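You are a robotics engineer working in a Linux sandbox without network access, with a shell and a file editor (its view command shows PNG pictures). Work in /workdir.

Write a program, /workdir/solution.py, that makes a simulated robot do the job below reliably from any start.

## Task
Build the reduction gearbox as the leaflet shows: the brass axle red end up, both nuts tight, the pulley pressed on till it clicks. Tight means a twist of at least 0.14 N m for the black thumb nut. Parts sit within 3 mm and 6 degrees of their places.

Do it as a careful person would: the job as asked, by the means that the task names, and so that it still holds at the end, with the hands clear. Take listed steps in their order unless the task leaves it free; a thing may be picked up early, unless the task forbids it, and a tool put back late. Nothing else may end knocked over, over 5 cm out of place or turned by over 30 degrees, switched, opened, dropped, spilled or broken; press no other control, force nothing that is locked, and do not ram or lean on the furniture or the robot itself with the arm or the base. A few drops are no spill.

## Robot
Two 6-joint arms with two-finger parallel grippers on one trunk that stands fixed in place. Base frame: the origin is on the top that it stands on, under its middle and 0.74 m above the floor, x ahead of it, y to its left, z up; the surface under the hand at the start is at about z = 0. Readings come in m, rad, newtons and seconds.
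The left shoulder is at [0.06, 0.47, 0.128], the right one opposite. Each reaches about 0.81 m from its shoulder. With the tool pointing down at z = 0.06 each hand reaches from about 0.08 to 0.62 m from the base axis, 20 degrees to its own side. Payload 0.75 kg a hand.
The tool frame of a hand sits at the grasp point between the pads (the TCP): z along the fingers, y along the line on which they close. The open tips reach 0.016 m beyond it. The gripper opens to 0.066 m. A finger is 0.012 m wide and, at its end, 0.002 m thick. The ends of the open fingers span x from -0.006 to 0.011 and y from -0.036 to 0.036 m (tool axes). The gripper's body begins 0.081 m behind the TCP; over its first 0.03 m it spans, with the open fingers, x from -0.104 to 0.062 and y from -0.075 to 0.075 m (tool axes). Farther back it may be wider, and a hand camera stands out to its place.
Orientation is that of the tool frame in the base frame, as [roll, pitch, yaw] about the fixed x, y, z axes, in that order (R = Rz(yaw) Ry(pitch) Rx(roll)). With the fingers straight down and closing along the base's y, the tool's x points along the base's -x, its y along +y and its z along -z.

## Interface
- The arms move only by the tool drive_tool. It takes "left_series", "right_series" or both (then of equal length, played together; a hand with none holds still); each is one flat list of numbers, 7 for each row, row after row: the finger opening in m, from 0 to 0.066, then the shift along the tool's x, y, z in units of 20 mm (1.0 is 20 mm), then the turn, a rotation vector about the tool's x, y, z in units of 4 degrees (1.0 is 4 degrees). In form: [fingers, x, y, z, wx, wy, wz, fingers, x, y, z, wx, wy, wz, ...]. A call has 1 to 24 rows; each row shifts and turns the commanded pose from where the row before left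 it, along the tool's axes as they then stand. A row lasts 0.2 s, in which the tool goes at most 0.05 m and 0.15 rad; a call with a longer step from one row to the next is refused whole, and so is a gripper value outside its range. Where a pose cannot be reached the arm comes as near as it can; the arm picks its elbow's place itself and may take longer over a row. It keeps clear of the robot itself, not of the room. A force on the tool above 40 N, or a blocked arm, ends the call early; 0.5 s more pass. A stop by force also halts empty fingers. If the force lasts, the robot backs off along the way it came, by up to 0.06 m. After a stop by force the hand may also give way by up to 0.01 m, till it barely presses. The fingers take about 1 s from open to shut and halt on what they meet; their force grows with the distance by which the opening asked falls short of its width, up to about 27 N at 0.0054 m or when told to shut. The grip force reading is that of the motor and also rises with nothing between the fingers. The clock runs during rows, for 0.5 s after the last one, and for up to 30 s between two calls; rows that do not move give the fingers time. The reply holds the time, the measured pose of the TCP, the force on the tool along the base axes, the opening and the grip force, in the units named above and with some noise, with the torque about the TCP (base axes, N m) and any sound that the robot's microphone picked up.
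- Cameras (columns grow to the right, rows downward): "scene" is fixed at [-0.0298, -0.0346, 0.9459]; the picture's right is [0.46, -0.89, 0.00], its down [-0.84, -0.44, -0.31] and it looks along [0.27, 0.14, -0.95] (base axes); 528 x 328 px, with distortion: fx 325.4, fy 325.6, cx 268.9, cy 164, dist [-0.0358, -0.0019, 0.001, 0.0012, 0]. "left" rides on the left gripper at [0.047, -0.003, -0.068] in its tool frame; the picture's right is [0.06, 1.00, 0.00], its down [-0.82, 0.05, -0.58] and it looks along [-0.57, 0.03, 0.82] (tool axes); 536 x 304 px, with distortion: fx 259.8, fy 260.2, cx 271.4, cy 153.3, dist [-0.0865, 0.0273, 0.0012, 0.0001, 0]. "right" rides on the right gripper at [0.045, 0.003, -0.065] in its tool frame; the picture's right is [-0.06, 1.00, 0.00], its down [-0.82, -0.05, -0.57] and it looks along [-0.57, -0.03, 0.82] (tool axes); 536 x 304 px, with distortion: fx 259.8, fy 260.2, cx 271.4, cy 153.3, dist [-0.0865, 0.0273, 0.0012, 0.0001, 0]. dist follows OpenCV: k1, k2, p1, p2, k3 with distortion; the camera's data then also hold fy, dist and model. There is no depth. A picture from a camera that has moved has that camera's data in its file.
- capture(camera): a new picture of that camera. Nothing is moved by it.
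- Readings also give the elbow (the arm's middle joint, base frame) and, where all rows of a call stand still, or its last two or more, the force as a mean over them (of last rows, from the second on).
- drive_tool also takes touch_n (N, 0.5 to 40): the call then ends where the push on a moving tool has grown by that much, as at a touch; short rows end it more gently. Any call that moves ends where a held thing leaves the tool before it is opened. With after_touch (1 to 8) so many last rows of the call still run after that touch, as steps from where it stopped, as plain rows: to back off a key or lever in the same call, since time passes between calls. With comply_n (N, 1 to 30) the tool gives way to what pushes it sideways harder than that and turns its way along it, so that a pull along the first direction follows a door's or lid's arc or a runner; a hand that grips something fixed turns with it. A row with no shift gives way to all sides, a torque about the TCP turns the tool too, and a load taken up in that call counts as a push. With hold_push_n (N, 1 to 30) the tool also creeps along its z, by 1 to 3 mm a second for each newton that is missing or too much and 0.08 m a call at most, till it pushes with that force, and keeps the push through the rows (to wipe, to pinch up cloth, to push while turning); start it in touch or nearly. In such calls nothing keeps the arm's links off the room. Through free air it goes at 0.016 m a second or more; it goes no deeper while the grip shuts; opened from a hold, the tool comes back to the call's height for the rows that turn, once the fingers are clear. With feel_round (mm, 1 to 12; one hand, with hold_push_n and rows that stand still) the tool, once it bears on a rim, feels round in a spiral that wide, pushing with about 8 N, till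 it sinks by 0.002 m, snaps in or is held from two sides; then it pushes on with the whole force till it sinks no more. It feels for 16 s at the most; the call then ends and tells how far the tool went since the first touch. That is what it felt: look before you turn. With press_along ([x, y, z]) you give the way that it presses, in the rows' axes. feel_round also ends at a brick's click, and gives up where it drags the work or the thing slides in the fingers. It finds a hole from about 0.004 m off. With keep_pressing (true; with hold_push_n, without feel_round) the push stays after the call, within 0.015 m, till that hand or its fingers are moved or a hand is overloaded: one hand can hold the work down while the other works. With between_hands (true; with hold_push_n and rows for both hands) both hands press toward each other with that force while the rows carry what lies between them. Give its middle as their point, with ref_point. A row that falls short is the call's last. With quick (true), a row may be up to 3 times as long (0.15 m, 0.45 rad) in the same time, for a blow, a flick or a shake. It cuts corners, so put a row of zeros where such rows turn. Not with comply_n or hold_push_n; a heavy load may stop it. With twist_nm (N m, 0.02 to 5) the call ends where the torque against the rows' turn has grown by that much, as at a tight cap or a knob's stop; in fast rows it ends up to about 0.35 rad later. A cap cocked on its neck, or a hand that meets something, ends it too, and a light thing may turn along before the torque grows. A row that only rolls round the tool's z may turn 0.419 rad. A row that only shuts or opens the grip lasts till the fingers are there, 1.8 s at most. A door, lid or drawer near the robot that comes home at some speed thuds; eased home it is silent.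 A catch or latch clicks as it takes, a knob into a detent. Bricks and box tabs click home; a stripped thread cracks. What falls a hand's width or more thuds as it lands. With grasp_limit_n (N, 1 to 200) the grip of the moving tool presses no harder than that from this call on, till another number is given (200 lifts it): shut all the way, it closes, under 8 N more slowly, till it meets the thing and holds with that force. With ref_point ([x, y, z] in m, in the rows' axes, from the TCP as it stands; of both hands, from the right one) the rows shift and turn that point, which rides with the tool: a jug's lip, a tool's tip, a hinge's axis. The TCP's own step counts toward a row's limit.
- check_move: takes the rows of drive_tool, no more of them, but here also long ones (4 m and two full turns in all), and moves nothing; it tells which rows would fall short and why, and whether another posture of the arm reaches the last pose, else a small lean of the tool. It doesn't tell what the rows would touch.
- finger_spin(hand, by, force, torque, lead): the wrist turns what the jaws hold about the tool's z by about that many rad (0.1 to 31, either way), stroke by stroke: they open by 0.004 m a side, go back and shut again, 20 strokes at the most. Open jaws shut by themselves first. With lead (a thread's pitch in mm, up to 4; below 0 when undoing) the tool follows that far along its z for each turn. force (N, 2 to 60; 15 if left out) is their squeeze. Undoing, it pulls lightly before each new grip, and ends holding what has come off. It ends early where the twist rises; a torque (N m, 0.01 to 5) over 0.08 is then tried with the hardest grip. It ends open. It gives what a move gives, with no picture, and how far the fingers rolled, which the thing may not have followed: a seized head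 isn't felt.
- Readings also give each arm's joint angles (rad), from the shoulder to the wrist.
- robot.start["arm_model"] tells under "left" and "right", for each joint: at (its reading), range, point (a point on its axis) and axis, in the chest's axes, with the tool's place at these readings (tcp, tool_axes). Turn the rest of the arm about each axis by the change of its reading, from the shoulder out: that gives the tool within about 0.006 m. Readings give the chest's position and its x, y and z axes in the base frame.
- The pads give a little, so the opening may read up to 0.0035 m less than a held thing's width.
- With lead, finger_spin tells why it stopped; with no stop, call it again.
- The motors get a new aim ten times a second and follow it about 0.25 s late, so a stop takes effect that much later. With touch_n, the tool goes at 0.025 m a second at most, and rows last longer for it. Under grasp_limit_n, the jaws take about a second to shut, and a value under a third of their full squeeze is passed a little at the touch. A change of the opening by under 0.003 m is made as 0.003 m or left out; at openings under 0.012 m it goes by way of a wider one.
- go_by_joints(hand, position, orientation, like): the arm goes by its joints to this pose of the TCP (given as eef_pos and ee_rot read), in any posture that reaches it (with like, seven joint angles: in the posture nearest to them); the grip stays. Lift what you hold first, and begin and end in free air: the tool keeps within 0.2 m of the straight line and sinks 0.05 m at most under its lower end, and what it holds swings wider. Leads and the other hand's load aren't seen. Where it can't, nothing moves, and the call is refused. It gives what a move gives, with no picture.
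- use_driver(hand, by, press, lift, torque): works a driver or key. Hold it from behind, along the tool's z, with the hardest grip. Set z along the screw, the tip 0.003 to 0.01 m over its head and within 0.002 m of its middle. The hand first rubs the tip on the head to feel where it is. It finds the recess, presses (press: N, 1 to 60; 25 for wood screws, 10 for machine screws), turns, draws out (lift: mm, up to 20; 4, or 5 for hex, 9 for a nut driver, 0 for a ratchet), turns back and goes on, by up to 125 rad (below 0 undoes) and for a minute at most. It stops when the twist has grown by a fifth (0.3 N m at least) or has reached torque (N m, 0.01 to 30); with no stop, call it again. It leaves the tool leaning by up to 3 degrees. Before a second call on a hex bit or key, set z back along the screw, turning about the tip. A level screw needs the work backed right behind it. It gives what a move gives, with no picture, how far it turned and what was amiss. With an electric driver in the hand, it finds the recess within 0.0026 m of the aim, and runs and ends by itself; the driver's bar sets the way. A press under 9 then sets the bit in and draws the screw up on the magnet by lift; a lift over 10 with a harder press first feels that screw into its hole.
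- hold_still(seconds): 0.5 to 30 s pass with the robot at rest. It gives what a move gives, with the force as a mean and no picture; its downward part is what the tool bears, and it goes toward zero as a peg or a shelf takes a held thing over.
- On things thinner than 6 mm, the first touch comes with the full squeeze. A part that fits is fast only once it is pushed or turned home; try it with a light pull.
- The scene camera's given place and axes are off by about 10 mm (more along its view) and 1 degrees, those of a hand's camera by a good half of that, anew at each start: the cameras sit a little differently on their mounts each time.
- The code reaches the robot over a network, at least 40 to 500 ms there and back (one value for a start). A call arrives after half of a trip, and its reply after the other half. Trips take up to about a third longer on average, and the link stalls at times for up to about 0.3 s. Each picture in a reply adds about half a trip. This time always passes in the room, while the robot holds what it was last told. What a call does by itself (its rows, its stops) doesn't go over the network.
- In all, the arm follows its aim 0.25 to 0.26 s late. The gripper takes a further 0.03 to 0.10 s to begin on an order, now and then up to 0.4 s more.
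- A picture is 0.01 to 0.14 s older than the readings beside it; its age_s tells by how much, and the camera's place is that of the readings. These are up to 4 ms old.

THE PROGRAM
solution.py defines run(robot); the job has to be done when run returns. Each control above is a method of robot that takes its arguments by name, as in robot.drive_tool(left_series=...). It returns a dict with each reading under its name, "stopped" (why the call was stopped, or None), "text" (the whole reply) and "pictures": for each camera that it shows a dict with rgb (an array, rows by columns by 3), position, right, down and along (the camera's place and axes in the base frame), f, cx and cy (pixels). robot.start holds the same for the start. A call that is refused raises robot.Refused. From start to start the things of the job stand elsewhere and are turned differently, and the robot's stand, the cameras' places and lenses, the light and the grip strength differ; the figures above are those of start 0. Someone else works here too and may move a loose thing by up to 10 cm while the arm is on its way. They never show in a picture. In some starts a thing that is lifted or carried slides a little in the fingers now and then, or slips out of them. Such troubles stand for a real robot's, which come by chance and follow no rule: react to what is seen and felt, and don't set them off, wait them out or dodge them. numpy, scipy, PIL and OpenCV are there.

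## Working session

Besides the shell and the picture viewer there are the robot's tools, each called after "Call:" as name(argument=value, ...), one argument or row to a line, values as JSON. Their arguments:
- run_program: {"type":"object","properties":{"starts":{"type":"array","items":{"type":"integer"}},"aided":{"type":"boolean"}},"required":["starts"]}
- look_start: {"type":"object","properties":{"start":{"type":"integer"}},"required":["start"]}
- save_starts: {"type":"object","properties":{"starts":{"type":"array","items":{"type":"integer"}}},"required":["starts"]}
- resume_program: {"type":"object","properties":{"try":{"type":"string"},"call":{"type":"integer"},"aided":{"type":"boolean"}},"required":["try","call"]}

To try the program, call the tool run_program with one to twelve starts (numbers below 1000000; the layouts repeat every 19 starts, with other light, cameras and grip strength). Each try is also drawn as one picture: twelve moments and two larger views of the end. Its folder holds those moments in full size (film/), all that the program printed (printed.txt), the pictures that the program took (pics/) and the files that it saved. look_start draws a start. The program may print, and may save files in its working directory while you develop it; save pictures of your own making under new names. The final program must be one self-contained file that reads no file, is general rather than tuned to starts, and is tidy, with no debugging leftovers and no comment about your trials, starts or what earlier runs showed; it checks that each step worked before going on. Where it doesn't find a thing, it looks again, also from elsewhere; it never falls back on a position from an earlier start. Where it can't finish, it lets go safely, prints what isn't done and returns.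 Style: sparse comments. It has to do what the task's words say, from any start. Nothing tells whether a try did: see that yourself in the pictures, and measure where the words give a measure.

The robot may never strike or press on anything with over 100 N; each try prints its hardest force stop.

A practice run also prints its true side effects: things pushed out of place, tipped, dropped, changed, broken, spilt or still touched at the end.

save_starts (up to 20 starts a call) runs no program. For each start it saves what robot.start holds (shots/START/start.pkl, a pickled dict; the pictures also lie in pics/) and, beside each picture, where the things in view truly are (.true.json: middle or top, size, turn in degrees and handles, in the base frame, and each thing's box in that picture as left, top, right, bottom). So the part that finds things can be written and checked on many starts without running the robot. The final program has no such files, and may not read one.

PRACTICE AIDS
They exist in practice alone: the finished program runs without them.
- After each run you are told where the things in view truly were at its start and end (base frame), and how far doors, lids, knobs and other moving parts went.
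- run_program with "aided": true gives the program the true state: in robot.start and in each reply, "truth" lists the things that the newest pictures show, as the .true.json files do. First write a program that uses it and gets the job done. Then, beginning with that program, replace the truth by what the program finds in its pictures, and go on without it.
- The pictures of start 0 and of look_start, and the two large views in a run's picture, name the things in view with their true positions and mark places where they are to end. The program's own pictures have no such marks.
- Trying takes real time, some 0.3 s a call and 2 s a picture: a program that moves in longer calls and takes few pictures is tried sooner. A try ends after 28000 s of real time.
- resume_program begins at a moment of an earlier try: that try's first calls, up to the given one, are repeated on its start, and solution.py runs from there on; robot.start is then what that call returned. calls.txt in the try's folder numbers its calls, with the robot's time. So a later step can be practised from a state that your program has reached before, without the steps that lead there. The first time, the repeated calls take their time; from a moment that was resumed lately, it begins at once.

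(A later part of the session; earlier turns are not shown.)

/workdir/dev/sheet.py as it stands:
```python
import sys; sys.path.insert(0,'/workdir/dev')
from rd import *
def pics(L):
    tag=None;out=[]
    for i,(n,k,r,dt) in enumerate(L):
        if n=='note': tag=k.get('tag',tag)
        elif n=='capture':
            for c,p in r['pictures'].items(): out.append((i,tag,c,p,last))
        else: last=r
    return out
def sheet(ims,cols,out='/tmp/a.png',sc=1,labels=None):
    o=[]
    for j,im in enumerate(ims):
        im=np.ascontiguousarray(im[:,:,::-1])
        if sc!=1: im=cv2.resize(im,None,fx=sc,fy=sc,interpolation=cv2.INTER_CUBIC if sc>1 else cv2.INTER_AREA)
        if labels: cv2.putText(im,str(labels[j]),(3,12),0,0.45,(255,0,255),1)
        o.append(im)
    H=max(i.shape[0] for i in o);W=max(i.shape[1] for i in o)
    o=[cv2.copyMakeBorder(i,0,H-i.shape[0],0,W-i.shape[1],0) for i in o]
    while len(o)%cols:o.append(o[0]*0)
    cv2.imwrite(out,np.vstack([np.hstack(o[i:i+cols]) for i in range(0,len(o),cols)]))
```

Call:
run_program(
  starts=[67,68,69,70,71,72,73,74,75,76,77,78],
)

```text
start 67: the program ran to its end; ended at 722 s after 362 calls; force stops 0; side effects: none; picture: runs/046_start67/film.png
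truly, at the start (base frame, m): gearbox bed middle [0.256, -0.061, 0.041], turned 82.0 degrees; pinion motor middle [0.107, 0.164, 0.018], turned 169.0 degrees; white nylon gear middle [0.155, -0.149, 0.008], turned -119.0 degrees; yellow nylon gear middle [0.426, -0.035, 0.008], turned 61.0 degrees; green nylon gear middle [0.365, 0.113, 0.007], turned 79.0 degrees; bridge plate middle [0.365, -0.05, 0.015], turned -90.0 degrees; black thumb nut middle [0.137, -0.022, 0.006], turned 74.0 degrees; black thumb nut middle [0.19, 0.136, 0.006], turned -64.0 degrees; output pulley middle [0.25, -0.279, 0.007], turned -150.0 degrees; leaflet middle [0.573, -0.004, 0.133], turned -89.0 degrees
truly, at the end (base frame, m): gearbox bed middle [0.256, -0.061, 0.041], turned 82.0 degrees; pinion motor middle [0.249, -0.116, 0.024], turned 165.0 degrees; short steel axle middle [0.253, -0.086, 0.049], turned 21.0 degrees; short steel axle middle [0.254, -0.074, 0.025], turned 82.0 degrees; white nylon gear middle [0.155, -0.149, 0.008], turned -119.0 degrees; yellow nylon gear middle [0.426, -0.035, 0.008], turned 61.0 degrees; green nylon gear middle [0.365, 0.113, 0.007], turned 79.0 degrees; bridge plate middle [0.365, -0.05, 0.015], turned -90.0 degrees; black thumb nut middle [0.137, -0.022, 0.006], turned 74.0 degrees; black thumb nut middle [0.19, 0.136, 0.006], turned -64.0 degrees; output pulley middle [0.25, -0.279, 0.007], turned -150.0 degrees; drive wheel middle [0.315, -0.51, 0.03], turned 90.0 degrees; tall spacer middle [0.295, -0.435, 0.014], turned -90.0 degrees; long battery cell middle [0.223, -0.415, 0.012], turned -90.0 degrees; yellow drive motor middle [0.195, -0.515, 0.011], turned -90.0 degrees; tall spacer middle [0.295, -0.385, 0.014], turned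 -90.0 degrees
steel axle: the part slipped out of the fingers
steel axle: the steel axle is not on its place
steel axle: the steel axle is out of reach
steel axle: the steel axle is out of reach
steel axle: the steel axle is out of reach
steel axle: the steel axle is out of reach
steel axle: the steel axle is out of reach
steel axle: the steel axle is out of reach
steel axle: the steel axle is out of reach
steel axle: the steel axle is out of reach
steel axle: the steel axle is out of reach
steel axle: the steel axle is out of reach
steel axle: the steel axle is out of reach
steel axle: the steel axle is out of reach

start 68: the program ran to its end; ended at 1537 s after 907 calls; force stops 0; side effects: none; picture: runs/046_start68/film.png
truly, at the start (base frame, m): gearbox bed middle [0.296, 0.124, 0.041], turned -52.0 degrees; pinion motor middle [0.294, -0.152, 0.018], turned -86.0 degrees; long output axle middle [0.23, 0.247, 0.037], turned -90.0 degrees; short collar middle [0.285, -0.035, 0.005], turned 134.0 degrees; long collar middle [0.135, 0.018, 0.009], turned -116.0 degrees; white nylon gear middle [0.148, -0.124, 0.008], turned 167.0 degrees; yellow nylon gear middle [0.482, -0.056, 0.008], turned 23.0 degrees; green nylon gear middle [0.319, 0.328, 0.007], turned 45.0 degrees; bridge plate middle [0.415, 0.0, 0.015], turned -90.0 degrees; black thumb nut middle [0.267, -0.255, 0.006], turned 56.0 degrees; black thumb nut middle [0.461, -0.133, 0.006], turned 21.0 degrees; output pulley middle [0.336, -0.223, 0.007], turned -172.0 degrees; drive wheel middle [0.365, -0.46, 0.03], turned 90.0 degrees; brass thumb nut middle [0.41, -0.39, 0.008], turned -90.0 degrees; tall spacer middle [0.345, -0.385, 0.014], turned -90.0 degrees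; brass thumb nut middle [0.41, -0.334, 0.008], turned -90.0 degrees
truly, at the end (base frame, m): gearbox bed middle [0.297, 0.123, 0.041], turned -52.0 degrees; pinion motor middle [0.263, 0.167, 0.024], turned 159.0 degrees; short steel axle middle [0.282, 0.143, 0.049], turned -115.0 degrees; long output axle middle [0.323, 0.09, 0.055], turned -94.0 degrees; white nylon gear middle [0.282, 0.143, 0.042], turned 168.0 degrees; yellow nylon gear middle [0.302, 0.117, 0.051], turned 41.0 degrees; green nylon gear middle [0.323, 0.09, 0.059], turned 31.0 degrees; bridge plate middle [0.298, 0.123, 0.07], turned -52.0 degrees; black thumb nut middle [0.245, 0.19, 0.079], turned -31.0 degrees; black thumb nut middle [0.349, 0.057, 0.079], turned -137.0 degrees; output pulley middle [0.323, 0.09, 0.084], turned -164.0 degrees; yellow drive motor middle [0.245, -0.465, 0.011], turned -90.0 degrees; drive wheel middle [0.365, -0.46, 0.03], turned 90.0 degrees; long battery cell middle [0.273, -0.365, 0.012], turned -90.0 degrees; robot chassis middle [0.31, -0.61, 0.042], turned -90.0 degrees; tall spacer middle [0.345, -0.385, 0.014], turned -90.0 degrees
motor: the motor is not where it was
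white gear: the white gear is out of reach

start 69: the program ran to its end; ended at 1309 s after 916 calls; force stops 0; side effects: none; picture: runs/046_start69/film.png
truly, at the start (base frame, m): gearbox bed middle [0.125, -0.025, 0.041], turned 69.0 degrees; pinion motor middle [0.058, 0.112, 0.018], turned -112.0 degrees; short steel axle middle [0.23, 0.423, 0.031], turned -90.0 degrees; short steel axle middle [0.23, 0.385, 0.031], turned -90.0 degrees; long output axle middle [0.23, 0.347, 0.037], turned -90.0 degrees; long collar middle [0.343, 0.316, 0.009], turned 27.0 degrees; white nylon gear middle [0.315, -0.109, 0.008], turned 86.0 degrees; yellow nylon gear middle [0.25, 0.223, 0.008], turned 112.0 degrees; green nylon gear middle [0.134, 0.232, 0.007], turned -149.0 degrees; bridge plate middle [0.415, 0.1, 0.015], turned -90.0 degrees; black thumb nut middle [0.218, 0.122, 0.006], turned -27.0 degrees; black thumb nut middle [0.338, 0.008, 0.006], turned -80.0 degrees; output pulley middle [0.206, -0.181, 0.007], turned 74.0 degrees; robot chassis middle [0.31, -0.51, 0.042], turned -90.0 degrees; drive wheel middle [0.365, -0.36, 0.03], turned 90.0 degrees; leaflet middle [0.634, -0.51, 0.133], turned -90.0 degrees
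truly, at the end (base frame, m): gearbox bed middle [0.124, -0.025, 0.041], turned 69.0 degrees; pinion motor middle [0.104, -0.076, 0.024], turned 150.0 degrees; short steel axle middle [0.115, -0.048, 0.049], turned 76.0 degrees; long output axle middle [0.139, 0.015, 0.055], turned -130.0 degrees; white nylon gear middle [0.115, -0.048, 0.042], turned -45.0 degrees; yellow nylon gear middle [0.127, -0.018, 0.051], turned 73.0 degrees; green nylon gear middle [0.139, 0.015, 0.059], turned -146.0 degrees; bridge plate middle [0.124, -0.024, 0.07], turned 69.0 degrees; black thumb nut middle [0.154, 0.054, 0.079], turned 112.0 degrees; black thumb nut middle [0.094, -0.103, 0.079], turned 72.0 degrees; output pulley middle [0.139, 0.015, 0.084], turned 87.0 degrees; robot chassis middle [0.31, -0.51, 0.042], turned -90.0 degrees; yellow drive motor middle [0.245, -0.365, 0.011], turned -90.0 degrees; drive wheel middle [0.365, -0.36, 0.03], turned 90.0 degrees; tall spacer middle [0.345, -0.285, 0.014], turned -90.0 degrees; long battery cell middle [0.273, -0.265, 0.012], turned -90.0 degrees
short collar: the part slipped out of the fingers

start 70: the program ran to its end; ended at 1396 s after 787 calls; force stops 0; side effects: none; picture: runs/046_start70/film.png
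truly, at the start (base frame, m): gearbox bed middle [0.313, -0.004, 0.041], turned 108.0 degrees; pinion motor middle [0.223, 0.011, 0.018], turned 90.0 degrees; white nylon gear middle [0.483, -0.21, 0.008], turned -115.0 degrees; yellow nylon gear middle [0.111, 0.096, 0.008], turned 43.0 degrees; green nylon gear middle [0.422, 0.217, 0.007], turned -156.0 degrees; bridge plate middle [0.415, 0.0, 0.015], turned -90.0 degrees; black thumb nut middle [0.263, 0.188, 0.006], turned 110.0 degrees; black thumb nut middle [0.143, -0.022, 0.006], turned 47.0 degrees; output pulley middle [0.253, -0.175, 0.007], turned 114.0 degrees; leaflet middle [0.627, 0.111, 0.133], turned -91.0 degrees; tall spacer middle [0.345, -0.335, 0.014], turned -90.0 degrees; brass thumb nut middle [0.41, -0.334, 0.008], turned -90.0 degrees; long battery cell middle [0.227, -0.365, 0.012], turned -90.0 degrees
truly, at the end (base frame, m): gearbox bed middle [0.311, -0.005, 0.041], turned 108.0 degrees; pinion motor middle [0.328, -0.058, 0.024], turned -55.0 degrees; short steel axle middle [0.319, -0.029, 0.049], turned -108.0 degrees; long output axle middle [0.299, 0.035, 0.055], turned -103.0 degrees; white nylon gear middle [0.319, -0.029, 0.042], turned 2.0 degrees; yellow nylon gear middle [0.309, 0.002, 0.051], turned 54.0 degrees; green nylon gear middle [0.299, 0.035, 0.059], turned 124.0 degrees; bridge plate middle [0.312, -0.005, 0.07], turned 108.0 degrees; black thumb nut middle [0.285, 0.075, 0.079], turned -118.0 degrees; black thumb nut middle [0.337, -0.085, 0.079], turned 173.0 degrees; output pulley middle [0.299, 0.035, 0.084], turned 154.0 degrees; yellow drive motor middle [0.245, -0.465, 0.011], turned -90.0 degrees; drive wheel middle [0.365, -0.46, 0.03], turned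 90.0 degrees; long battery cell middle [0.273, -0.365, 0.012], turned -90.0 degrees; robot chassis middle [0.31, -0.61, 0.042], turned -90.0 degrees; tall spacer middle [0.345, -0.385, 0.014], turned -90.0 degrees
bridge plate: the part slipped out of the fingers

start 71: the program ran to its end; ended at 1275 s after 809 calls; force stops 0; side effects: none; picture: runs/046_start71/film.png
truly, at the start (base frame, m): gearbox bed middle [0.232, 0.03, 0.041], turned -80.0 degrees; pinion motor middle [0.086, 0.148, 0.018], turned -149.0 degrees; short collar middle [0.325, 0.048, 0.005], turned 88.0 degrees; white nylon gear middle [0.428, -0.19, 0.008], turned 7.0 degrees; yellow nylon gear middle [0.362, 0.12, 0.008], turned 154.0 degrees; green nylon gear middle [0.118, 0.056, 0.007], turned 23.0 degrees; bridge plate middle [0.365, -0.05, 0.015], turned -90.0 degrees; black thumb nut middle [0.203, -0.144, 0.006], turned 80.0 degrees; black thumb nut middle [0.106, -0.078, 0.006], turned -74.0 degrees; output pulley middle [0.436, -0.026, 0.007], turned -66.0 degrees; leaflet middle [0.584, -0.02, 0.133], turned -90.0 degrees; tall spacer middle [0.295, -0.385, 0.014], turned -90.0 degrees; brass thumb nut middle [0.36, -0.384, 0.008], turned -90.0 degrees
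truly, at the end (base frame, m): gearbox bed middle [0.231, 0.03, 0.041], turned -80.0 degrees; pinion motor middle [0.221, 0.084, 0.024], turned 6.0 degrees; short steel axle middle [0.227, 0.055, 0.049], turned 114.0 degrees; white nylon gear middle [0.226, 0.054, 0.042], turned 117.0 degrees; yellow nylon gear middle [0.232, 0.022, 0.051], turned 147.0 degrees; green nylon gear middle [0.238, -0.011, 0.059], turned -39.0 degrees; bridge plate middle [0.23, 0.03, 0.07], turned -80.0 degrees; black thumb nut middle [0.246, -0.053, 0.079], turned -177.0 degrees; black thumb nut middle [0.216, 0.113, 0.079], turned 145.0 degrees; output pulley middle [0.238, -0.012, 0.084], turned 47.0 degrees; drive wheel middle [0.315, -0.51, 0.03], turned 90.0 degrees; tall spacer middle [0.295, -0.435, 0.014], turned -90.0 degrees; long battery cell middle [0.223, -0.415, 0.012], turned -90.0 degrees; yellow drive motor middle [0.195, -0.515, 0.011], turned -90.0 degrees; tall spacer middle [0.295, -0.385, 0.014], turned -90.0 degrees; long battery cell middle [0.177, -0.415, 0.012], turned -90.0 degrees
thumb nut: the right hand does not get to its place

start 72: the program ran to its end; ended at 1242 s after 813 calls; force stops 0; side effects: none; picture: runs/046_start72/film.png
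truly, at the start (base frame, m): gearbox bed middle [0.317, -0.083, 0.041], turned 98.0 degrees; pinion motor middle [0.248, 0.072, 0.018], turned -109.0 degrees; long output axle middle [0.23, 0.247, 0.037], turned -90.0 degrees; short collar middle [0.485, 0.017, 0.005], turned -39.0 degrees; long collar middle [0.25, 0.146, 0.009], turned 53.0 degrees; white nylon gear middle [0.295, -0.249, 0.008], turned 62.0 degrees; yellow nylon gear middle [0.07, 0.11, 0.008], turned 157.0 degrees; green nylon gear middle [0.418, 0.277, 0.007], turned 66.0 degrees; bridge plate middle [0.415, 0.0, 0.015], turned -90.0 degrees; black thumb nut middle [0.186, 0.112, 0.006], turned 38.0 degrees; black thumb nut middle [0.462, 0.07, 0.006], turned -79.0 degrees; output pulley middle [0.084, -0.093, 0.007], turned 158.0 degrees; leaflet middle [0.623, 0.036, 0.133], turned -89.0 degrees; tall spacer middle [0.345, -0.335, 0.014], turned -90.0 degrees; brass thumb nut middle [0.41, -0.334, 0.008], turned -90.0 degrees; long battery cell middle [0.273, -0.365, 0.012], turned -90.0 degrees
truly, at the end (base frame, m): gearbox bed middle [0.317, -0.083, 0.041], turned 98.0 degrees; pinion motor middle [0.325, -0.137, 0.024], turned -75.0 degrees; short steel axle middle [0.321, -0.108, 0.049], turned -79.0 degrees; long output axle middle [0.311, -0.041, 0.055], turned -92.0 degrees; white nylon gear middle [0.321, -0.108, 0.042], turned 113.0 degrees; yellow nylon gear middle [0.316, -0.075, 0.051], turned 101.0 degrees; green nylon gear middle [0.311, -0.041, 0.059], turned 36.0 degrees; bridge plate middle [0.318, -0.083, 0.07], turned 98.0 degrees; black thumb nut middle [0.329, -0.166, 0.079], turned -72.0 degrees; black thumb nut middle [0.305, 0.0, 0.079], turned 66.0 degrees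; output pulley middle [0.311, -0.041, 0.084], turned 92.0 degrees; yellow drive motor middle [0.245, -0.465, 0.011], turned -90.0 degrees; drive wheel middle [0.365, -0.46, 0.03], turned 90.0 degrees; long battery cell middle [0.273, -0.365, 0.012], turned -90.0 degrees; tall spacer middle [0.345, -0.385, 0.014], turned -90.0 degrees; long battery cell middle [0.227, -0.365, 0.012], turned -90.0 degrees

start 73: the program ran to its end; ended at 929 s after 504 calls; force stops 0; side effects: none; picture: runs/046_start73/film.png
truly, at the start (base frame, m): gearbox bed middle [0.272, 0.149, 0.041], turned -84.0 degrees; pinion motor middle [0.11, -0.055, 0.018], turned 171.0 degrees; long collar middle [0.222, -0.107, 0.009], turned 164.0 degrees; white nylon gear middle [0.162, -0.177, 0.008], turned 55.0 degrees; yellow nylon gear middle [0.363, 0.152, 0.008], turned 1.0 degrees; green nylon gear middle [0.154, 0.113, 0.007], turned -148.0 degrees; bridge plate middle [0.363, -0.05, 0.015], turned -92.0 degrees; black thumb nut middle [0.272, -0.019, 0.006], turned 76.0 degrees; black thumb nut middle [0.343, -0.202, 0.006], turned -26.0 degrees; output pulley middle [0.263, -0.236, 0.007], turned 115.0 degrees; leaflet middle [0.551, -0.032, 0.133], turned -88.0 degrees; tall spacer middle [0.295, -0.385, 0.014], turned -90.0 degrees; brass thumb nut middle [0.36, -0.384, 0.008], turned -90.0 degrees
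truly, at the end (base frame, m): gearbox bed middle [0.272, 0.149, 0.041], turned -84.0 degrees; pinion motor middle [0.266, 0.204, 0.024], turned 114.0 degrees; short steel axle middle [0.163, 0.222, 0.006], turned 62.0 degrees; short steel axle middle [0.269, 0.174, 0.049], turned 138.0 degrees; long output axle middle [0.18, 0.197, 0.037], turned -90.0 degrees; long collar middle [0.222, -0.107, 0.009], turned 164.0 degrees; white nylon gear middle [0.162, -0.177, 0.008], turned 55.0 degrees; yellow nylon gear middle [0.363, 0.152, 0.008], turned 1.0 degrees; green nylon gear middle [0.154, 0.113, 0.007], turned -148.0 degrees; bridge plate middle [0.363, -0.05, 0.015], turned -92.0 degrees; black thumb nut middle [0.272, -0.019, 0.006], turned 76.0 degrees; black thumb nut middle [0.343, -0.202, 0.006], turned -26.0 degrees; output pulley middle [0.263, -0.236, 0.007], turned 115.0 degrees; drive wheel middle [0.315, -0.51, 0.03], turned 90.0 degrees; tall spacer middle [0.295, -0.435, 0.014], turned -90.0 degrees; long battery cell middle [0.223, -0.415, 0.012], turned -90.0 degrees
steel axle: the part slipped out of the fingers
steel axle: the steel axle is out of reach
steel axle: the steel axle is out of reach
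steel axle: the steel axle is out of reach
steel axle: the steel axle is out of reach
steel axle: the steel axle is out of reach
steel axle: the steel axle is out of reach
steel axle: the steel axle is out of reach
steel axle: the steel axle is out of reach
steel axle: the steel axle is out of reach
steel axle: the steel axle is out of reach
steel axle: the steel axle is out of reach
steel axle: the steel axle is out of reach
steel axle: the steel axle is out of reach

start 74: the program ran to its end; ended at 1310 s after 777 calls; force stops 0; side effects: none; picture: runs/046_start74/film.png
truly, at the start (base frame, m): gearbox bed middle [0.216, 0.038, 0.041], turned 167.0 degrees; pinion motor middle [0.274, 0.166, 0.018], turned -23.0 degrees; short collar middle [0.461, 0.009, 0.005], turned 17.0 degrees; long collar middle [0.477, -0.047, 0.009], turned -75.0 degrees; white nylon gear middle [0.349, -0.066, 0.008], turned -117.0 degrees; yellow nylon gear middle [0.436, 0.23, 0.008], turned -95.0 degrees; green nylon gear middle [0.321, 0.256, 0.007], turned -170.0 degrees; bridge plate middle [0.415, 0.0, 0.015], turned -90.0 degrees; black thumb nut middle [0.469, -0.187, 0.006], turned 148.0 degrees; black thumb nut middle [0.337, -0.286, 0.006], turned -67.0 degrees; output pulley middle [0.232, -0.141, 0.007], turned -108.0 degrees; leaflet middle [0.621, 0.014, 0.133], turned -91.0 degrees; tall spacer middle [0.345, -0.335, 0.014], turned -90.0 degrees; brass thumb nut middle [0.41, -0.334, 0.008], turned -90.0 degrees; long battery cell middle [0.273, -0.365, 0.012], turned -90.0 degrees; long battery cell middle [0.227, -0.365, 0.012], turned -90.0 degrees
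truly, at the end (base frame, m): gearbox bed middle [0.216, 0.036, 0.041], turned 168.0 degrees; pinion motor middle [0.27, 0.024, 0.024], turned -39.0 degrees; short steel axle middle [0.24, 0.031, 0.049], turned -67.0 degrees; short steel axle middle [0.209, 0.038, 0.049], turned 64.0 degrees; long output axle middle [0.175, 0.045, 0.055], turned -79.0 degrees; white nylon gear middle [0.24, 0.03, 0.042], turned -44.0 degrees; yellow nylon gear middle [0.209, 0.037, 0.051], turned -97.0 degrees; green nylon gear middle [0.175, 0.045, 0.059], turned -174.0 degrees; bridge plate middle [0.216, 0.035, 0.07], turned 168.0 degrees; black thumb nut middle [0.134, 0.054, 0.079], turned -63.0 degrees; black thumb nut middle [0.298, 0.018, 0.079], turned 124.0 degrees; output pulley middle [0.175, 0.045, 0.084], turned -174.0 degrees; yellow drive motor middle [0.245, -0.465, 0.011], turned -90.0 degrees; drive wheel middle [0.365, -0.46, 0.03], turned 90.0 degrees; long battery cell middle [0.273, -0.365, 0.012], turned -90.0 degrees; tall spacer middle [0.345, -0.385, 0.014], turned -90.0 degrees
steel axle: the part slipped out of the fingers

start 75: the program ran to its end; ended at 1429 s after 851 calls; force stops 0; side effects: none; picture: runs/046_start75/film.png
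truly, at the start (base frame, m): gearbox bed middle [0.31, 0.0, 0.041], turned -98.0 degrees; pinion motor middle [0.086, 0.256, 0.018], turned -7.0 degrees; long collar middle [0.178, 0.044, 0.009], turned 139.0 degrees; white nylon gear middle [0.362, -0.174, 0.008], turned 31.0 degrees; yellow nylon gear middle [0.427, 0.18, 0.008], turned -69.0 degrees; green nylon gear middle [0.33, 0.292, 0.007], turned 51.0 degrees; bridge plate middle [0.415, 0.0, 0.015], turned -90.0 degrees; black thumb nut middle [0.128, -0.076, 0.006], turned -55.0 degrees; black thumb nut middle [0.201, -0.074, 0.006], turned 140.0 degrees; output pulley middle [0.279, -0.143, 0.007], turned -132.0 degrees; leaflet middle [0.611, 0.071, 0.133], turned -94.0 degrees; tall spacer middle [0.345, -0.335, 0.014], turned -90.0 degrees; brass thumb nut middle [0.41, -0.334, 0.008], turned -90.0 degrees; long battery cell middle [0.273, -0.365, 0.012], turned -90.0 degrees; tall spacer middle [0.345, -0.385, 0.014], turned -90.0 degrees; long battery cell middle [0.227, -0.365, 0.012], turned -90.0 degrees
truly, at the end (base frame, m): gearbox bed middle [0.31, 0.001, 0.041], turned -98.0 degrees; pinion motor middle [0.317, 0.056, 0.024], turned 145.0 degrees; short steel axle middle [0.313, 0.026, 0.049], turned -109.0 degrees; long output axle middle [0.304, -0.041, 0.055], turned -116.0 degrees; white nylon gear middle [0.313, 0.026, 0.042], turned 37.0 degrees; yellow nylon gear middle [0.308, -0.007, 0.051], turned -109.0 degrees; green nylon gear middle [0.304, -0.041, 0.059], turned 3.0 degrees; bridge plate middle [0.309, 0.002, 0.07], turned -98.0 degrees; black thumb nut middle [0.321, 0.084, 0.079], turned -151.0 degrees; black thumb nut middle [0.299, -0.083, 0.079], turned -80.0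 degrees; output pulley middle [0.304, -0.041, 0.084], turned -111.0 degrees; yellow drive motor middle [0.245, -0.465, 0.011], turned -90.0 degrees; drive wheel middle [0.365, -0.46, 0.03], turned 90.0 degrees; long battery cell middle [0.273, -0.365, 0.012], turned -90.0 degrees; tall spacer middle [0.345, -0.385, 0.014], turned -90.0 degrees; robot chassis middle [0.31, -0.61, 0.042], turned -90.0 degrees
steel axle: the part slipped out of the fingers

start 76: the program ran to its end; ended at 731 s after 351 calls; force stops 0; side effects: none; picture: runs/046_start76/film.png
truly, at the start (base frame, m): gearbox bed middle [0.193, -0.076, 0.041], turned -177.0 degrees; pinion motor middle [0.263, 0.371, 0.018], turned -79.0 degrees; short steel axle middle [0.23, 0.323, 0.031], turned -90.0 degrees; short steel axle middle [0.23, 0.285, 0.031], turned -90.0 degrees; long output axle middle [0.23, 0.247, 0.037], turned -90.0 degrees; short collar middle [0.479, 0.175, 0.005], turned -52.0 degrees; long collar middle [0.213, 0.073, 0.009], turned -79.0 degrees; white nylon gear middle [0.307, -0.212, 0.008], turned 140.0 degrees; yellow nylon gear middle [0.489, -0.007, 0.008], turned 86.0 degrees; green nylon gear middle [0.268, 0.138, 0.007], turned 87.0 degrees; bridge plate middle [0.415, 0.0, 0.015], turned -90.0 degrees; black thumb nut middle [0.488, -0.068, 0.006], turned 140.0 degrees; black thumb nut middle [0.263, 0.063, 0.006], turned -143.0 degrees; output pulley middle [0.235, -0.2, 0.007], turned 14.0 degrees; leaflet middle [0.634, 0.03, 0.133], turned -90.0 degrees; tall spacer middle [0.345, -0.335, 0.014], turned -90.0 degrees
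truly, at the end (base frame, m): gearbox bed middle [0.193, -0.076, 0.041], turned -177.0 degrees; pinion motor middle [0.248, -0.073, 0.024], turned -75.0 degrees; short steel axle middle [0.166, -0.052, 0.025], turned 171.0 degrees; short steel axle middle [0.218, -0.075, 0.049], turned -125.0 degrees; long output axle middle [0.23, 0.247, 0.037], turned -90.0 degrees; short collar middle [0.479, 0.175, 0.005], turned -52.0 degrees; long collar middle [0.213, 0.073, 0.009], turned -79.0 degrees; white nylon gear middle [0.307, -0.212, 0.008], turned 140.0 degrees; yellow nylon gear middle [0.489, -0.007, 0.008], turned 86.0 degrees; green nylon gear middle [0.268, 0.138, 0.007], turned 87.0 degrees; bridge plate middle [0.415, 0.0, 0.015], turned -90.0 degrees; black thumb nut middle [0.488, -0.068, 0.006], turned 140.0 degrees; black thumb nut middle [0.263, 0.063, 0.006], turned -143.0 degrees; output pulley middle [0.235, -0.2, 0.007], turned 14.0 degrees; yellow drive motor middle [0.245, -0.465, 0.011], turned -90.0 degrees; drive wheel middle [0.365, -0.46, 0.03], turned 90.0 degrees
steel axle: the part slipped out of the fingers
steel axle: the steel axle is out of reach
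steel axle: the steel axle is out of reach

start 77: the program ran to its end; ended at 1187 s after 739 calls; force stops 0; side effects: none; picture: runs/046_start77/film.png
truly, at the start (base frame, m): gearbox bed middle [0.311, -0.011, 0.041], turned -91.0 degrees; pinion motor middle [0.131, 0.037, 0.018], turned 87.0 degrees; short steel axle middle [0.23, 0.373, 0.031], turned -90.0 degrees; short steel axle middle [0.23, 0.335, 0.031], turned -90.0 degrees; long output axle middle [0.23, 0.297, 0.037], turned -90.0 degrees; short collar middle [0.417, 0.178, 0.005], turned 9.0 degrees; white nylon gear middle [0.189, 0.097, 0.008], turned 74.0 degrees; yellow nylon gear middle [0.389, 0.237, 0.008], turned 102.0 degrees; green nylon gear middle [0.14, 0.285, 0.007], turned 29.0 degrees; bridge plate middle [0.415, 0.05, 0.015], turned -90.0 degrees; black thumb nut middle [0.323, 0.2, 0.006], turned 33.0 degrees; black thumb nut middle [0.246, -0.047, 0.006], turned 142.0 degrees; output pulley middle [0.247, 0.21, 0.007], turned -18.0 degrees; leaflet middle [0.61, 0.07, 0.133], turned -92.0 degrees; tall spacer middle [0.345, -0.285, 0.014], turned -90.0 degrees; brass thumb nut middle [0.41, -0.284, 0.008], turned -90.0 degrees
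truly, at the end (base frame, m): gearbox bed middle [0.312, -0.011, 0.041], turned -91.0 degrees; pinion motor middle [0.312, 0.044, 0.024], turned -179.0 degrees; short steel axle middle [0.311, -0.019, 0.049], turned -18.0 degrees; short steel axle middle [0.312, 0.014, 0.049], turned -94.0 degrees; white nylon gear middle [0.312, 0.014, 0.042], turned 69.0 degrees; yellow nylon gear middle [0.311, -0.019, 0.051], turned 85.0 degrees; green nylon gear middle [0.311, -0.054, 0.059], turned 114.0 degrees; bridge plate middle [0.312, -0.012, 0.07], turned -91.0 degrees; black thumb nut middle [0.313, 0.073, 0.079], turned 173.0 degrees; black thumb nut middle [0.31, -0.095, 0.079], turned -29.0 degrees; output pulley middle [0.311, -0.054, 0.084], turned -28.0 degrees; robot chassis middle [0.31, -0.56, 0.042], turned -90.0 degrees; yellow drive motor middle [0.245, -0.415, 0.011], turned -90.0 degrees; drive wheel middle [0.365, -0.41, 0.03], turned 90.0 degrees; tall spacer middle [0.345, -0.335, 0.014], turned -90.0 degrees; long battery cell middle [0.273, -0.315, 0.012], turned -90.0 degrees

start 78: the program ran to its end; ended at 1486 s after 919 calls; force stops 0; side effects: none; picture: runs/046_start78/film.png
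truly, at the start (base frame, m): gearbox bed middle [0.281, -0.011, 0.041], turned -83.0 degrees; pinion motor middle [0.177, 0.426, 0.018], turned 47.0 degrees; short steel axle middle [0.23, 0.323, 0.031], turned -90.0 degrees; long output axle middle [0.23, 0.247, 0.037], turned -90.0 degrees; short collar middle [0.215, 0.16, 0.005], turned 38.0 degrees; long collar middle [0.32, 0.154, 0.009], turned 175.0 degrees; white nylon gear middle [0.293, -0.17, 0.008], turned 16.0 degrees; yellow nylon gear middle [0.166, 0.239, 0.008], turned 173.0 degrees; green nylon gear middle [0.159, 0.154, 0.007], turned 78.0 degrees; bridge plate middle [0.415, 0.0, 0.015], turned -90.0 degrees; black thumb nut middle [0.071, -0.141, 0.006], turned 34.0 degrees; black thumb nut middle [0.285, -0.229, 0.006], turned 77.0 degrees; output pulley middle [0.191, -0.163, 0.007], turned 0.0 degrees; drive wheel middle [0.365, -0.46, 0.03], turned 90.0 degrees; brass thumb nut middle [0.41, -0.39, 0.008], turned -90.0 degrees; tall spacer middle [0.345, -0.385, 0.014], turned -90.0 degrees
truly, at the end (base frame, m): gearbox bed middle [0.281, -0.011, 0.041], turned -82.0 degrees; pinion motor middle [0.274, 0.043, 0.024], turned 55.0 degrees; short steel axle middle [0.278, 0.014, 0.049], turned -118.0 degrees; long output axle middle [0.287, -0.053, 0.055], turned -114.0 degrees; white nylon gear middle [0.278, 0.014, 0.042], turned -89.0 degrees; yellow nylon gear middle [0.283, -0.018, 0.051], turned 180.0 degrees; green nylon gear middle [0.287, -0.053, 0.059], turned 94.0 degrees; bridge plate middle [0.282, -0.011, 0.07], turned -83.0 degrees; black thumb nut middle [0.292, -0.094, 0.079], turned 170.0 degrees; black thumb nut middle [0.27, 0.072, 0.079], turned -100.0 degrees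; output pulley middle [0.287, -0.053, 0.084], turned -8.0 degrees; yellow drive motor middle [0.245, -0.465, 0.011], turned -90.0 degrees; drive wheel middle [0.365, -0.46, 0.03], turned 90.0 degrees; long battery cell middle [0.273, -0.365, 0.012], turned -90.0 degrees; tall spacer middle [0.345, -0.385, 0.014], turned -90.0 degrees; long battery cell middle [0.227, -0.365, 0.012], turned -90.0 degrees
motor: the motor is not in the fingers
```

```bash
cd /workdir && for s in 67 73 76; do echo "=========== $s"; grep -n -B7 -A16 -m1 "TROUBLE" runs/046_start$s/trace.txt | cut -d- -f2- | cut -c1-220; done
```

```text
=========== 67
[173] settled 0 [ 0.1 -0.2 -0.6] [-0.3 -1.1  0.3]
[174] sees steel axle 0.83 0.78 [ 0.7 -0.2  0.2  0.  -0.   0. ] in tool [ 7.6 -0.4 48.6] true None
[175] settled 0 [ 0.6 -0.7  0.4] [0.4 0.1 0.2]
[176] sees steel axle 0.79 0.78 [-0.1 -0.   0.2  0.  -0.  -0. ] in tool [ 5.5  0.1 45. ] true None
[177] shut 4.60 33.00 [ 0.2 -0.3  0.5]
[179] held 4.60 0.83 0.71 moved [ 0.8 -0.1  0. ] up [-9.3  0.2] est [179.9 238.8  36.3] true None
[179] === deliver 0.23 22 [-1.2  0.7  1.1 -0.   1.2 -0. ]
87:[180] TROUBLE the part slipped out of the fingers ['stopped in row 7 (left hand): the held thing left the tool; the commanded pose is now the measured one']
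[186] search steel axle [(np.float64(0.68), 'lying steel axle', array([144., 254.,   0.]), 0.24), (np.float64(0.5), 'steel axle', array([176., 242.,   4.]), -1.56)] true None
[189] search steel axle [(np.float64(0.75), 'lying steel axle', array([148., 257.,   0.]), 0.3), (np.float64(0.73), 'lying steel axle', array([149., 258.,   0.]), 0.28)] true None
[193] search steel axle [(np.float64(0.75), 'lying steel axle', array([149., 257.,   0.]), 0.28), (np.float64(0.73), 'lying steel axle', array([149., 257.,   0.]), 0.28)] true None
[193] === plan Step(kind='steel axle', x=7.4, seat=22, low=22, mouth=34) lying steel axle 1.31 left lean 35.00 [-1.7  0.   2.5  0.6  1.  -2.4]
[197] sees lying steel axle 0.64 0.83 [-2.9  2.1  0.   0.   0.  -2. ] in tool [ -4.2  -1.2 161.4] true None
[199] settled 0 [-0.2 -0.5  0.2] [-1.3 -0.1  0.6]
[200] sees lying steel axle 0.59 0.78 [-1.  0.  0.  0.  0.  0.] in tool [ 7.4  0.5 38.9] true None
[201] settled 0 [-0.3  0.8 -0.6] [-0.6 -0.3  0.3]
[202] sees lying steel axle 0.62 0.75 [0. 0. 0. 0. 0. 0.] in tool [ 1.2 -0.9 28.2] true None
[203] settled 0 [-0.4 -0.5  1.5] [-0.9  2.4  5.3]
[204] sees lying steel axle 0.67 0.75 [0. 0. 0. 0. 0. 0.] in tool [-0.8  0.2 25.7] true None
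[205] shut 4.60 32.90 [-1.2  2.1  5.2]
[207] held 4.60 0.73 1.00 moved [20.7 -0.1 13.9] up [23.1  0.1] est [170.5 261.1  12.1] true None
[207] === deliver 0.17 22 [-1.3  0.6  1.3  0.3  1.   2. ]
[212] held 4.60 0.71 1.00 moved [-0.2 -0.5 -0. ] up [23.   0.6] est [260.2 -52.4 100.9] true None
[212] bed 0.72 0.93 [-0.4 -0.1  0.7  0.1  0.2 -0.1] at [260.  -59.6   0.7] true None
=========== 73
[268] settled 0 [ 1.   0.6 -1.3] [ 1.2 -1.5 -0.5]
[269] sees steel axle 0.81 0.78 [-0.1  0.   0.1  0.  -0.   0. ] in tool [12.5 -1.8 47.6] true None
[270] settled 0 [-0.1  0.4  0.8] [-1.1  1.6  0.2]
[271] sees steel axle 0.81 0.75 [-0.2 -0.3  0.1 -0.  -0.   0. ] in tool [12.8 -1.6 44.5] true None
[272] shut 4.60 26.90 [-0.7  1.2  0.1]
[274] held 4.60 0.87 0.77 moved [-0.   0.1 -0. ] up [-15.3  -0.2] est [182.3 269.7  37.1] true None
[274] === deliver 0.17 22 [-1.1  0.3  1.8  0.3  1.2 -2.2]
118:[275] TROUBLE the part slipped out of the fingers ['stopped in row 5 (left hand): the held thing left the tool; the commanded pose is now the measured one']
[281] search steel axle [(np.float64(0.54), 'lying steel axle', array([163., 216.,   0.]), 2.4), (np.float64(0.53), 'lying steel axle', array([ 77., 558.,   0.]), 2.27)] true None
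[284] search steel axle [(np.float64(0.7), 'lying steel axle', array([164., 219.,   0.]), 2.47), (np.float64(0.7), 'lying steel axle', array([164., 218.,   0.]), 2.4), (np.float64(0.48), 'lying steel axle', array([252., 
[288] search steel axle [(np.float64(0.75), 'lying steel axle', array([165., 221.,   0.]), 2.51), (np.float64(0.57), 'lying steel axle', array([164., 220.,   0.]), 2.43)] true None
[288] TROUBLE the steel axle is out of reach 
[295] search steel axle [(np.float64(0.55), 'lying steel axle', array([163., 219.,   0.]), 2.48)] true None
[298] search steel axle [(np.float64(0.7), 'lying steel axle', array([164., 219.,   0.]), 2.46), (np.float64(0.67), 'lying steel axle', array([164., 218.,   0.]), 2.4)] true None
[302] search steel axle [(np.float64(0.68), 'lying steel axle', array([164., 219.,   0.]), 2.48), (np.float64(0.66), 'lying steel axle', array([164., 219.,   0.]), 2.5)] true None
[305] search steel axle [(np.float64(0.72), 'lying steel axle', array([165., 220.,   0.]), 2.5), (np.float64(0.72), 'lying steel axle', array([165., 221.,   0.]), 2.51)] true None
[305] TROUBLE the steel axle is out of reach 
[311] search steel axle [(np.float64(0.6), 'lying steel axle', array([163., 218.,   0.]), 2.48)] true None
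[314] search steel axle [(np.float64(0.69), 'lying steel axle', array([165., 218.,   0.]), 2.46), (np.float64(0.67), 'lying steel axle', array([165., 217.,   0.]), 2.4)] true None
[318] search steel axle [(np.float64(0.69), 'lying steel axle', array([164., 219.,   0.]), 2.48), (np.float64(0.66), 'lying steel axle', array([164., 219.,   0.]), 2.5)] true None
[322] search steel axle [(np.float64(0.65), 'lying steel axle', array([163., 220.,   0.]), 2.5), (np.float64(0.42), 'lying steel axle', array([161., 221.,   0.]), 2.4)] true None
[322] TROUBLE the steel axle is out of reach 
[328] search steel axle [(np.float64(0.52), 'lying steel axle', array([162., 219.,   0.]), 2.46)] true None
[331] search steel axle [(np.float64(0.7), 'lying steel axle', array([165., 218.,   0.]), 2.46), (np.float64(0.68), 'lying steel axle', array([165., 218.,   0.]), 2.4)] true None
=========== 76
[177] settled 0 [-1.2  1.3 -1.3] [ 0.2 -0.6  0.8]
[178] sees steel axle 0.82 0.77 [ 0.1 -0.3  0.1 -0.2 -0.2  0.2] in tool [ 5.   0.1 48.3] true None
[179] settled 0 [-0.4  0.4 -0.1] [-0.8  0.8  0.8]
[180] sees steel axle 0.83 0.75 [-0.1  0.4  0.1  0.  -0.1  0. ] in tool [ 6.   0.7 44.4] true None
[181] shut 4.60 26.10 [ 1.3 -0.4  0.1]
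[183] held 4.60 0.76 0.71 moved [ 0.7 -0.1  0. ] up [-7.5 -0.1] est [226.1 324.8  36.2] true None
[183] === deliver 0.84 22 [-1.4  0.7  1.   0.1  1.3 -0.6]
93:[185] TROUBLE the part slipped out of the fingers ['heard: thud', 'stopped in row 15 (left hand): the held thing left the tool; the commanded pose is now the measured one']
[191] search steel axle [] true None
[193] search steel axle [(np.float64(0.71), 'lying steel axle', array([168., -52.,  22.]), 1.42)] true None
[195] search steel axle [(np.float64(0.75), 'lying steel axle', array([168., -51.,  22.]), 1.4)] true None
[197] search steel axle [(np.float64(0.76), 'lying steel axle', array([167., -52.,  22.]), 1.42)] true None
[197] TROUBLE the steel axle is out of reach 
[203] search steel axle [(np.float64(0.7), 'lying steel axle', array([168., -53.,  22.]), 1.43)] true None
[205] search steel axle [(np.float64(0.74), 'lying steel axle', array([168., -52.,  22.]), 1.43)] true None
[207] search steel axle [(np.float64(0.76), 'lying steel axle', array([167., -52.,  22.]), 1.43)] true None
[207] TROUBLE the steel axle is out of reach 
[213] search steel axle [] true None
[215] search steel axle [] true None
[217] search steel axle [] true None
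[219] search steel axle [] true None
[221] search steel axle [] true None
[223] search steel axle [(np.float64(0.43), 'steel axle', array([228., 325.,   4.]), -1.58)] true None
[226] search steel axle [] true None
```

```bash
cd /workdir && ls runs/046_start67/film runs/046_start67/ck_* | tr '\n' ' '; ls runs/046_start73/ck_* runs/046_start76/ck_* | xargs -n1 basename | tr '\n' ' '; cat dev/env.py dev/rd.py dev/mont.py
```

```text
runs/046_start67/ck_0073_step.pkl runs/046_start67/ck_0132_step.pkl runs/046_start67/ck_0165_step.pkl runs/046_start67/ck_0180_step.pkl runs/046_start67/ck_0184_recovered.pkl runs/046_start67/ck_0232_step.pkl runs/046_start67/ck_0236_recovered.pkl runs/046_start67/ck_0242_step.pkl runs/046_start67/ck_0246_recovered.pkl runs/046_start67/ck_0252_step.pkl runs/046_start67/ck_0256_recovered.pkl runs/046_start67/ck_0263_step.pkl runs/046_start67/ck_0267_recovered.pkl runs/046_start67/ck_0273_step.pkl runs/046_start67/ck_0277_recovered.pkl runs/046_start67/ck_0284_step.pkl runs/046_start67/ck_0288_recovered.pkl runs/046_start67/ck_0294_step.pkl runs/046_start67/ck_0298_recovered.pkl runs/046_start67/ck_0305_step.pkl runs/046_start67/ck_0309_recovered.pkl runs/046_start67/ck_0315_step.pkl runs/046_start67/ck_0319_recovered.pkl runs/046_start67/ck_0326_step.pkl runs/046_start67/ck_0330_recovered.pkl runs/046_start67/ck_0336_step.pkl runs/046_start67/ck_0340_recovered.pkl runs/046_start67/ck_0347_step.pkl runs/046_start67/ck_0351_recovered.pkl  runs/046_start67/film: 00_0s.png 01_26s.png 02_55s.png 03_103s.png 04_139s.png 05_178s.png 06_233s.png 07_291s.png 08_361s.png 09_451s.png 10_599s.png 11_722s.png ck_0071_step.pkl ck_0139_step.pkl ck_0163_step.pkl ck_0221_step.pkl ck_0260_step.pkl ck_0275_step.pkl ck_0279_recovered.pkl ck_0288_step.pkl ck_0292_recovered.pkl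 ck_0305_step.pkl ck_0309_recovered.pkl ck_0322_step.pkl ck_0326_recovered.pkl ck_0339_step.pkl ck_0343_recovered.pkl ck_0355_step.pkl ck_0359_recovered.pkl ck_0372_step.pkl ck_0376_recovered.pkl ck_0389_step.pkl ck_0393_recovered.pkl ck_0407_step.pkl ck_0411_recovered.pkl ck_0425_step.pkl ck_0429_recovered.pkl ck_0443_step.pkl ck_0447_recovered.pkl ck_0461_step.pkl ck_0465_recovered.pkl ck_0479_step.pkl ck_0483_recovered.pkl ck_0073_step.pkl ck_0132_step.pkl ck_0170_step.pkl ck_0185_step.pkl ck_0189_recovered.pkl ck_0197_step.pkl ck_0201_recovered.pkl ck_0207_step.pkl ck_0211_recovered.pkl import sys,glob,os; sys.path.insert(0,'/workdir/dev')
from sheet import *
for _f in sorted(glob.glob('/workdir/src/*.py')): exec(compile(open(_f).read(),_f,'exec'))
np.set_printoptions(suppress=True,linewidth=200,precision=2)
class FakeRobot:
    def __init__(s,st): s.start=st
    def check_move(s,**k): return {'text':'ok'}
def setup(L):
    R=FakeRobot(L[0][2]); arms={s:Arm(R,s) for s in('left','right')}
    for s,a in arms.items():
        a.mount=View(R.start['pictures'][s],a).fit_mount()[0]
    return R,arms
def views(L,arms,tags=None):
    o={}
    for i,tag,c,p,last in pics(L):
        if c in arms and (tags is None or tag in tags):
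            arms[c].read(last); o[i]=View(p,arms[c]); o[i].tag=tag; o[i].idx=i
    return o
NAMES={'gearbox bed':'bed','pinion motor':'motor','short steel axle':'steel axle','long output axle':'brass axle','white nylon gear':'white gear','yellow nylon gear':'yellow gear','green nylon gear':'green gear','black thumb nut':'thumb nut','output pulley':'pulley'}
def truth(L):
    o=[]
    for e in L:
        for t in e[2].get('truth') or []:
            k=NAMES.get(t['name'],t['name'])
            if k in SHAPES and not any(u.kind==k and norm(u.pose[:2,3]-np.array(t['centre'][:2])*1000)<5 for u in o):
                o.append(Thing(k,flat(t['centre'][0]*1000,t['centre'][1]*1000,radians(t['yaw']),t['foot_top_z'][0]*1000)))
    b=[u for u in o if u.kind=='brass axle']
    if b: o.append(Thing('rack',flat(b[0].pose[0,3],b[0].pose[1,3]+38,-pi/2)))
    return o
def overlay(v,items,sc=2,mask=True,crop=None):
    im=cv2.resize(v.rgb,None,fx=sc,fy=sc,interpolation=cv2.INTER_CUBIC)
    if mask:
        for c in cv2.findContours(v.free.copy(),cv2.RETR_LIST,cv2.CHAIN_APPROX_NONE)[0]: cv2.polylines(im,[((c+.5)*sc).astype(np.int32)],True,(0,255,0),1)
    for shape,pose,others in items:
        e=v.outline(shape,pose,others)[0]
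        for u in v.project(apply(inv(v.camera)@pose,e[:,:3])): cv2.circle(im,(int((u[0]+.5)*sc),int((u[1]+.5)*sc)),1,(255,0,255),-1)
    if crop is not None:
        u=(v.project(apply(inv(v.camera),crop[0]))*sc).astype(int);w=crop[1]
        im=cv2.copyMakeBorder(im,w,w,w,w,0);u=u.clip(0,np.array(im.shape[1::-1])-2*w);im=im[u[1]:u[1]+2*w,u[0]:u[0]+2*w]
    return im
def sight_truth(V,T,reach,minsup=0.55,kinds=None):
    S=[]
    for v in V.values():
        v.prepare()
        for t in T:
            if t.kind in('steel axle','brass axle') or (kinds and t.kind not in kinds): continue
            d=norm(t.pose[:3,3]-v.eye);oth=[u for u in T if u is not t and norm(u.pose[:3,3]-t.pose[:3,3])<150]
            if d>420 or v.outline(t.shape,t.pose,oth)[1]<(0.9 if t.shape.round else 0.45): continue
            p=t.pose
            if reach>8: p=v.search(t.shape,p,(reach,reach,0),2,oth,np.radians([-4,0,4]))
            turns=np.arange(6)/6*2*pi/t.shape.teeth[0] if t.shape.teeth else (0,)
            p=v.search(t.shape,p,(4,4,0),0.6,oth,turns)
            A=adjoint(inv(p)@v.camera)
            sp=A@(spread_of(8,8,8,3,3,3) if reach>8 else spread_of(1.5,1.5,1.5,.4,.4,.4))@A.T+spread_of(3,3,.1,.1,.1,3)
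            f=v.fit(t.shape,p,sp,oth,reaches=(8,6,4,3,2,1.5) if reach>8 else (3,2,1.5))
            if f.support>minsup: S.append((v,t,f))
    return S
def calib_truth(run,tags=None):
    L=load(run);R,arms=setup(L);V=views(L,arms,tags);T=truth(L)
    for t in T: t.true=t.pose.copy()
    S=sight_truth(V,T,36,0.6,('bed','bridge plate'));calibrate(S)
    S=sight_truth(V,T,12,0.55);calibrate(S)
    S=sight_truth(V,T,4,0.45);w=calibrate(S)
    for v in V.values(): v.prepare();v.wob=w.get(v,np.zeros(6))
    return L,arms,V,T,S
def cached(r):
    import pickle
    c,T=pickle.load(open('/workdir/dev/cal.pkl','rb'))[r];L=load(r);R=FakeRobot(L[0][2]);arms={s:Arm(R,s) for s in c}
    for s,a in arms.items(): a.errors,a.offset,a.mount=c[s]
    return L,arms,views(L,arms),[Thing(*t) for t in T]
def trace(*a,**k): pass
def checkpoint(*a,**k): pass
def sample(*a): pass
def true_of(*a): pass
def sounds(*a): pass
import pickle as _pk
def loadjob(run,call=None):
    class _U(_pk.Unpickler):
        def persistent_load(s,p): return None if p[0] in('robot','view') else SHAPES[p[1]] if p[0]=='shape' else globals()[p[1]]
    fs=sorted(glob.glob(f'/workdir/runs/{run}/ck_{"*" if call is None else "%04d"%call}_*.pkl'))
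    return _U(open(fs[0],'rb')).load()
def jobviews(run):
    job=loadjob(run);L=load(run.rstrip('/')+'/');return job,L,views(L,{a.side:a for a in job.arms})
def tr(L,i,kind):
    return [(np.array(t['centre'])*1000,t['foot_top_z'][0]*1000,t['tilt']) for t in L[i][2].get('truth') or [] if NAMES.get(t['name'],t['name'])==kind]
import pickle,cv2,numpy as np,glob
def load(run):
    f=glob.glob(f'/workdir/runs/{run}*/**/log.pkl' if not run.endswith('/') else f'/workdir/runs/{run}log.pkl',recursive=True)[0] if not str(run).endswith('.pkl') else run
    out=[]
    with open(f,'rb') as h:
        while True:
            try: e=pickle.load(h)
            except Exception: break
            for p in (e[2].get('pictures') or {}).values():
                if p.get('rgb') is None: p['rgb']=cv2.imdecode(np.frombuffer(p['png'],np.uint8),1)
            out.append(e)
    return out
import sys,cv2,numpy as np
# mont.py out scale cols rot files...
out,sc,cols,rot=sys.argv[1],float(sys.argv[2]),int(sys.argv[3]),int(sys.argv[4])
ims=[]
for f in sys.argv[5:]:
    im=cv2.imread(f)
    if rot: im=im[::-1,::-1]
    im=cv2.resize(im,None,fx=sc,fy=sc,interpolation=cv2.INTER_CUBIC if sc>1 else cv2.INTER_AREA)
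    cv2.putText(im,f.split('/')[-1][:-4],(4,14),0,0.5,(255,0,255),1)
    ims.append(im)
H=max(i.shape[0] for i in ims);W=max(i.shape[1] for i in ims)
ims=[cv2.copyMakeBorder(i,0,H-i.shape[0],0,W-i.shape[1],0) for i in ims]
while len(ims)%cols: ims.append(ims[0]*0)
cv2.imwrite(out,np.vstack([np.hstack(ims[i:i+cols]) for i in range(0,len(ims),cols)]))
```

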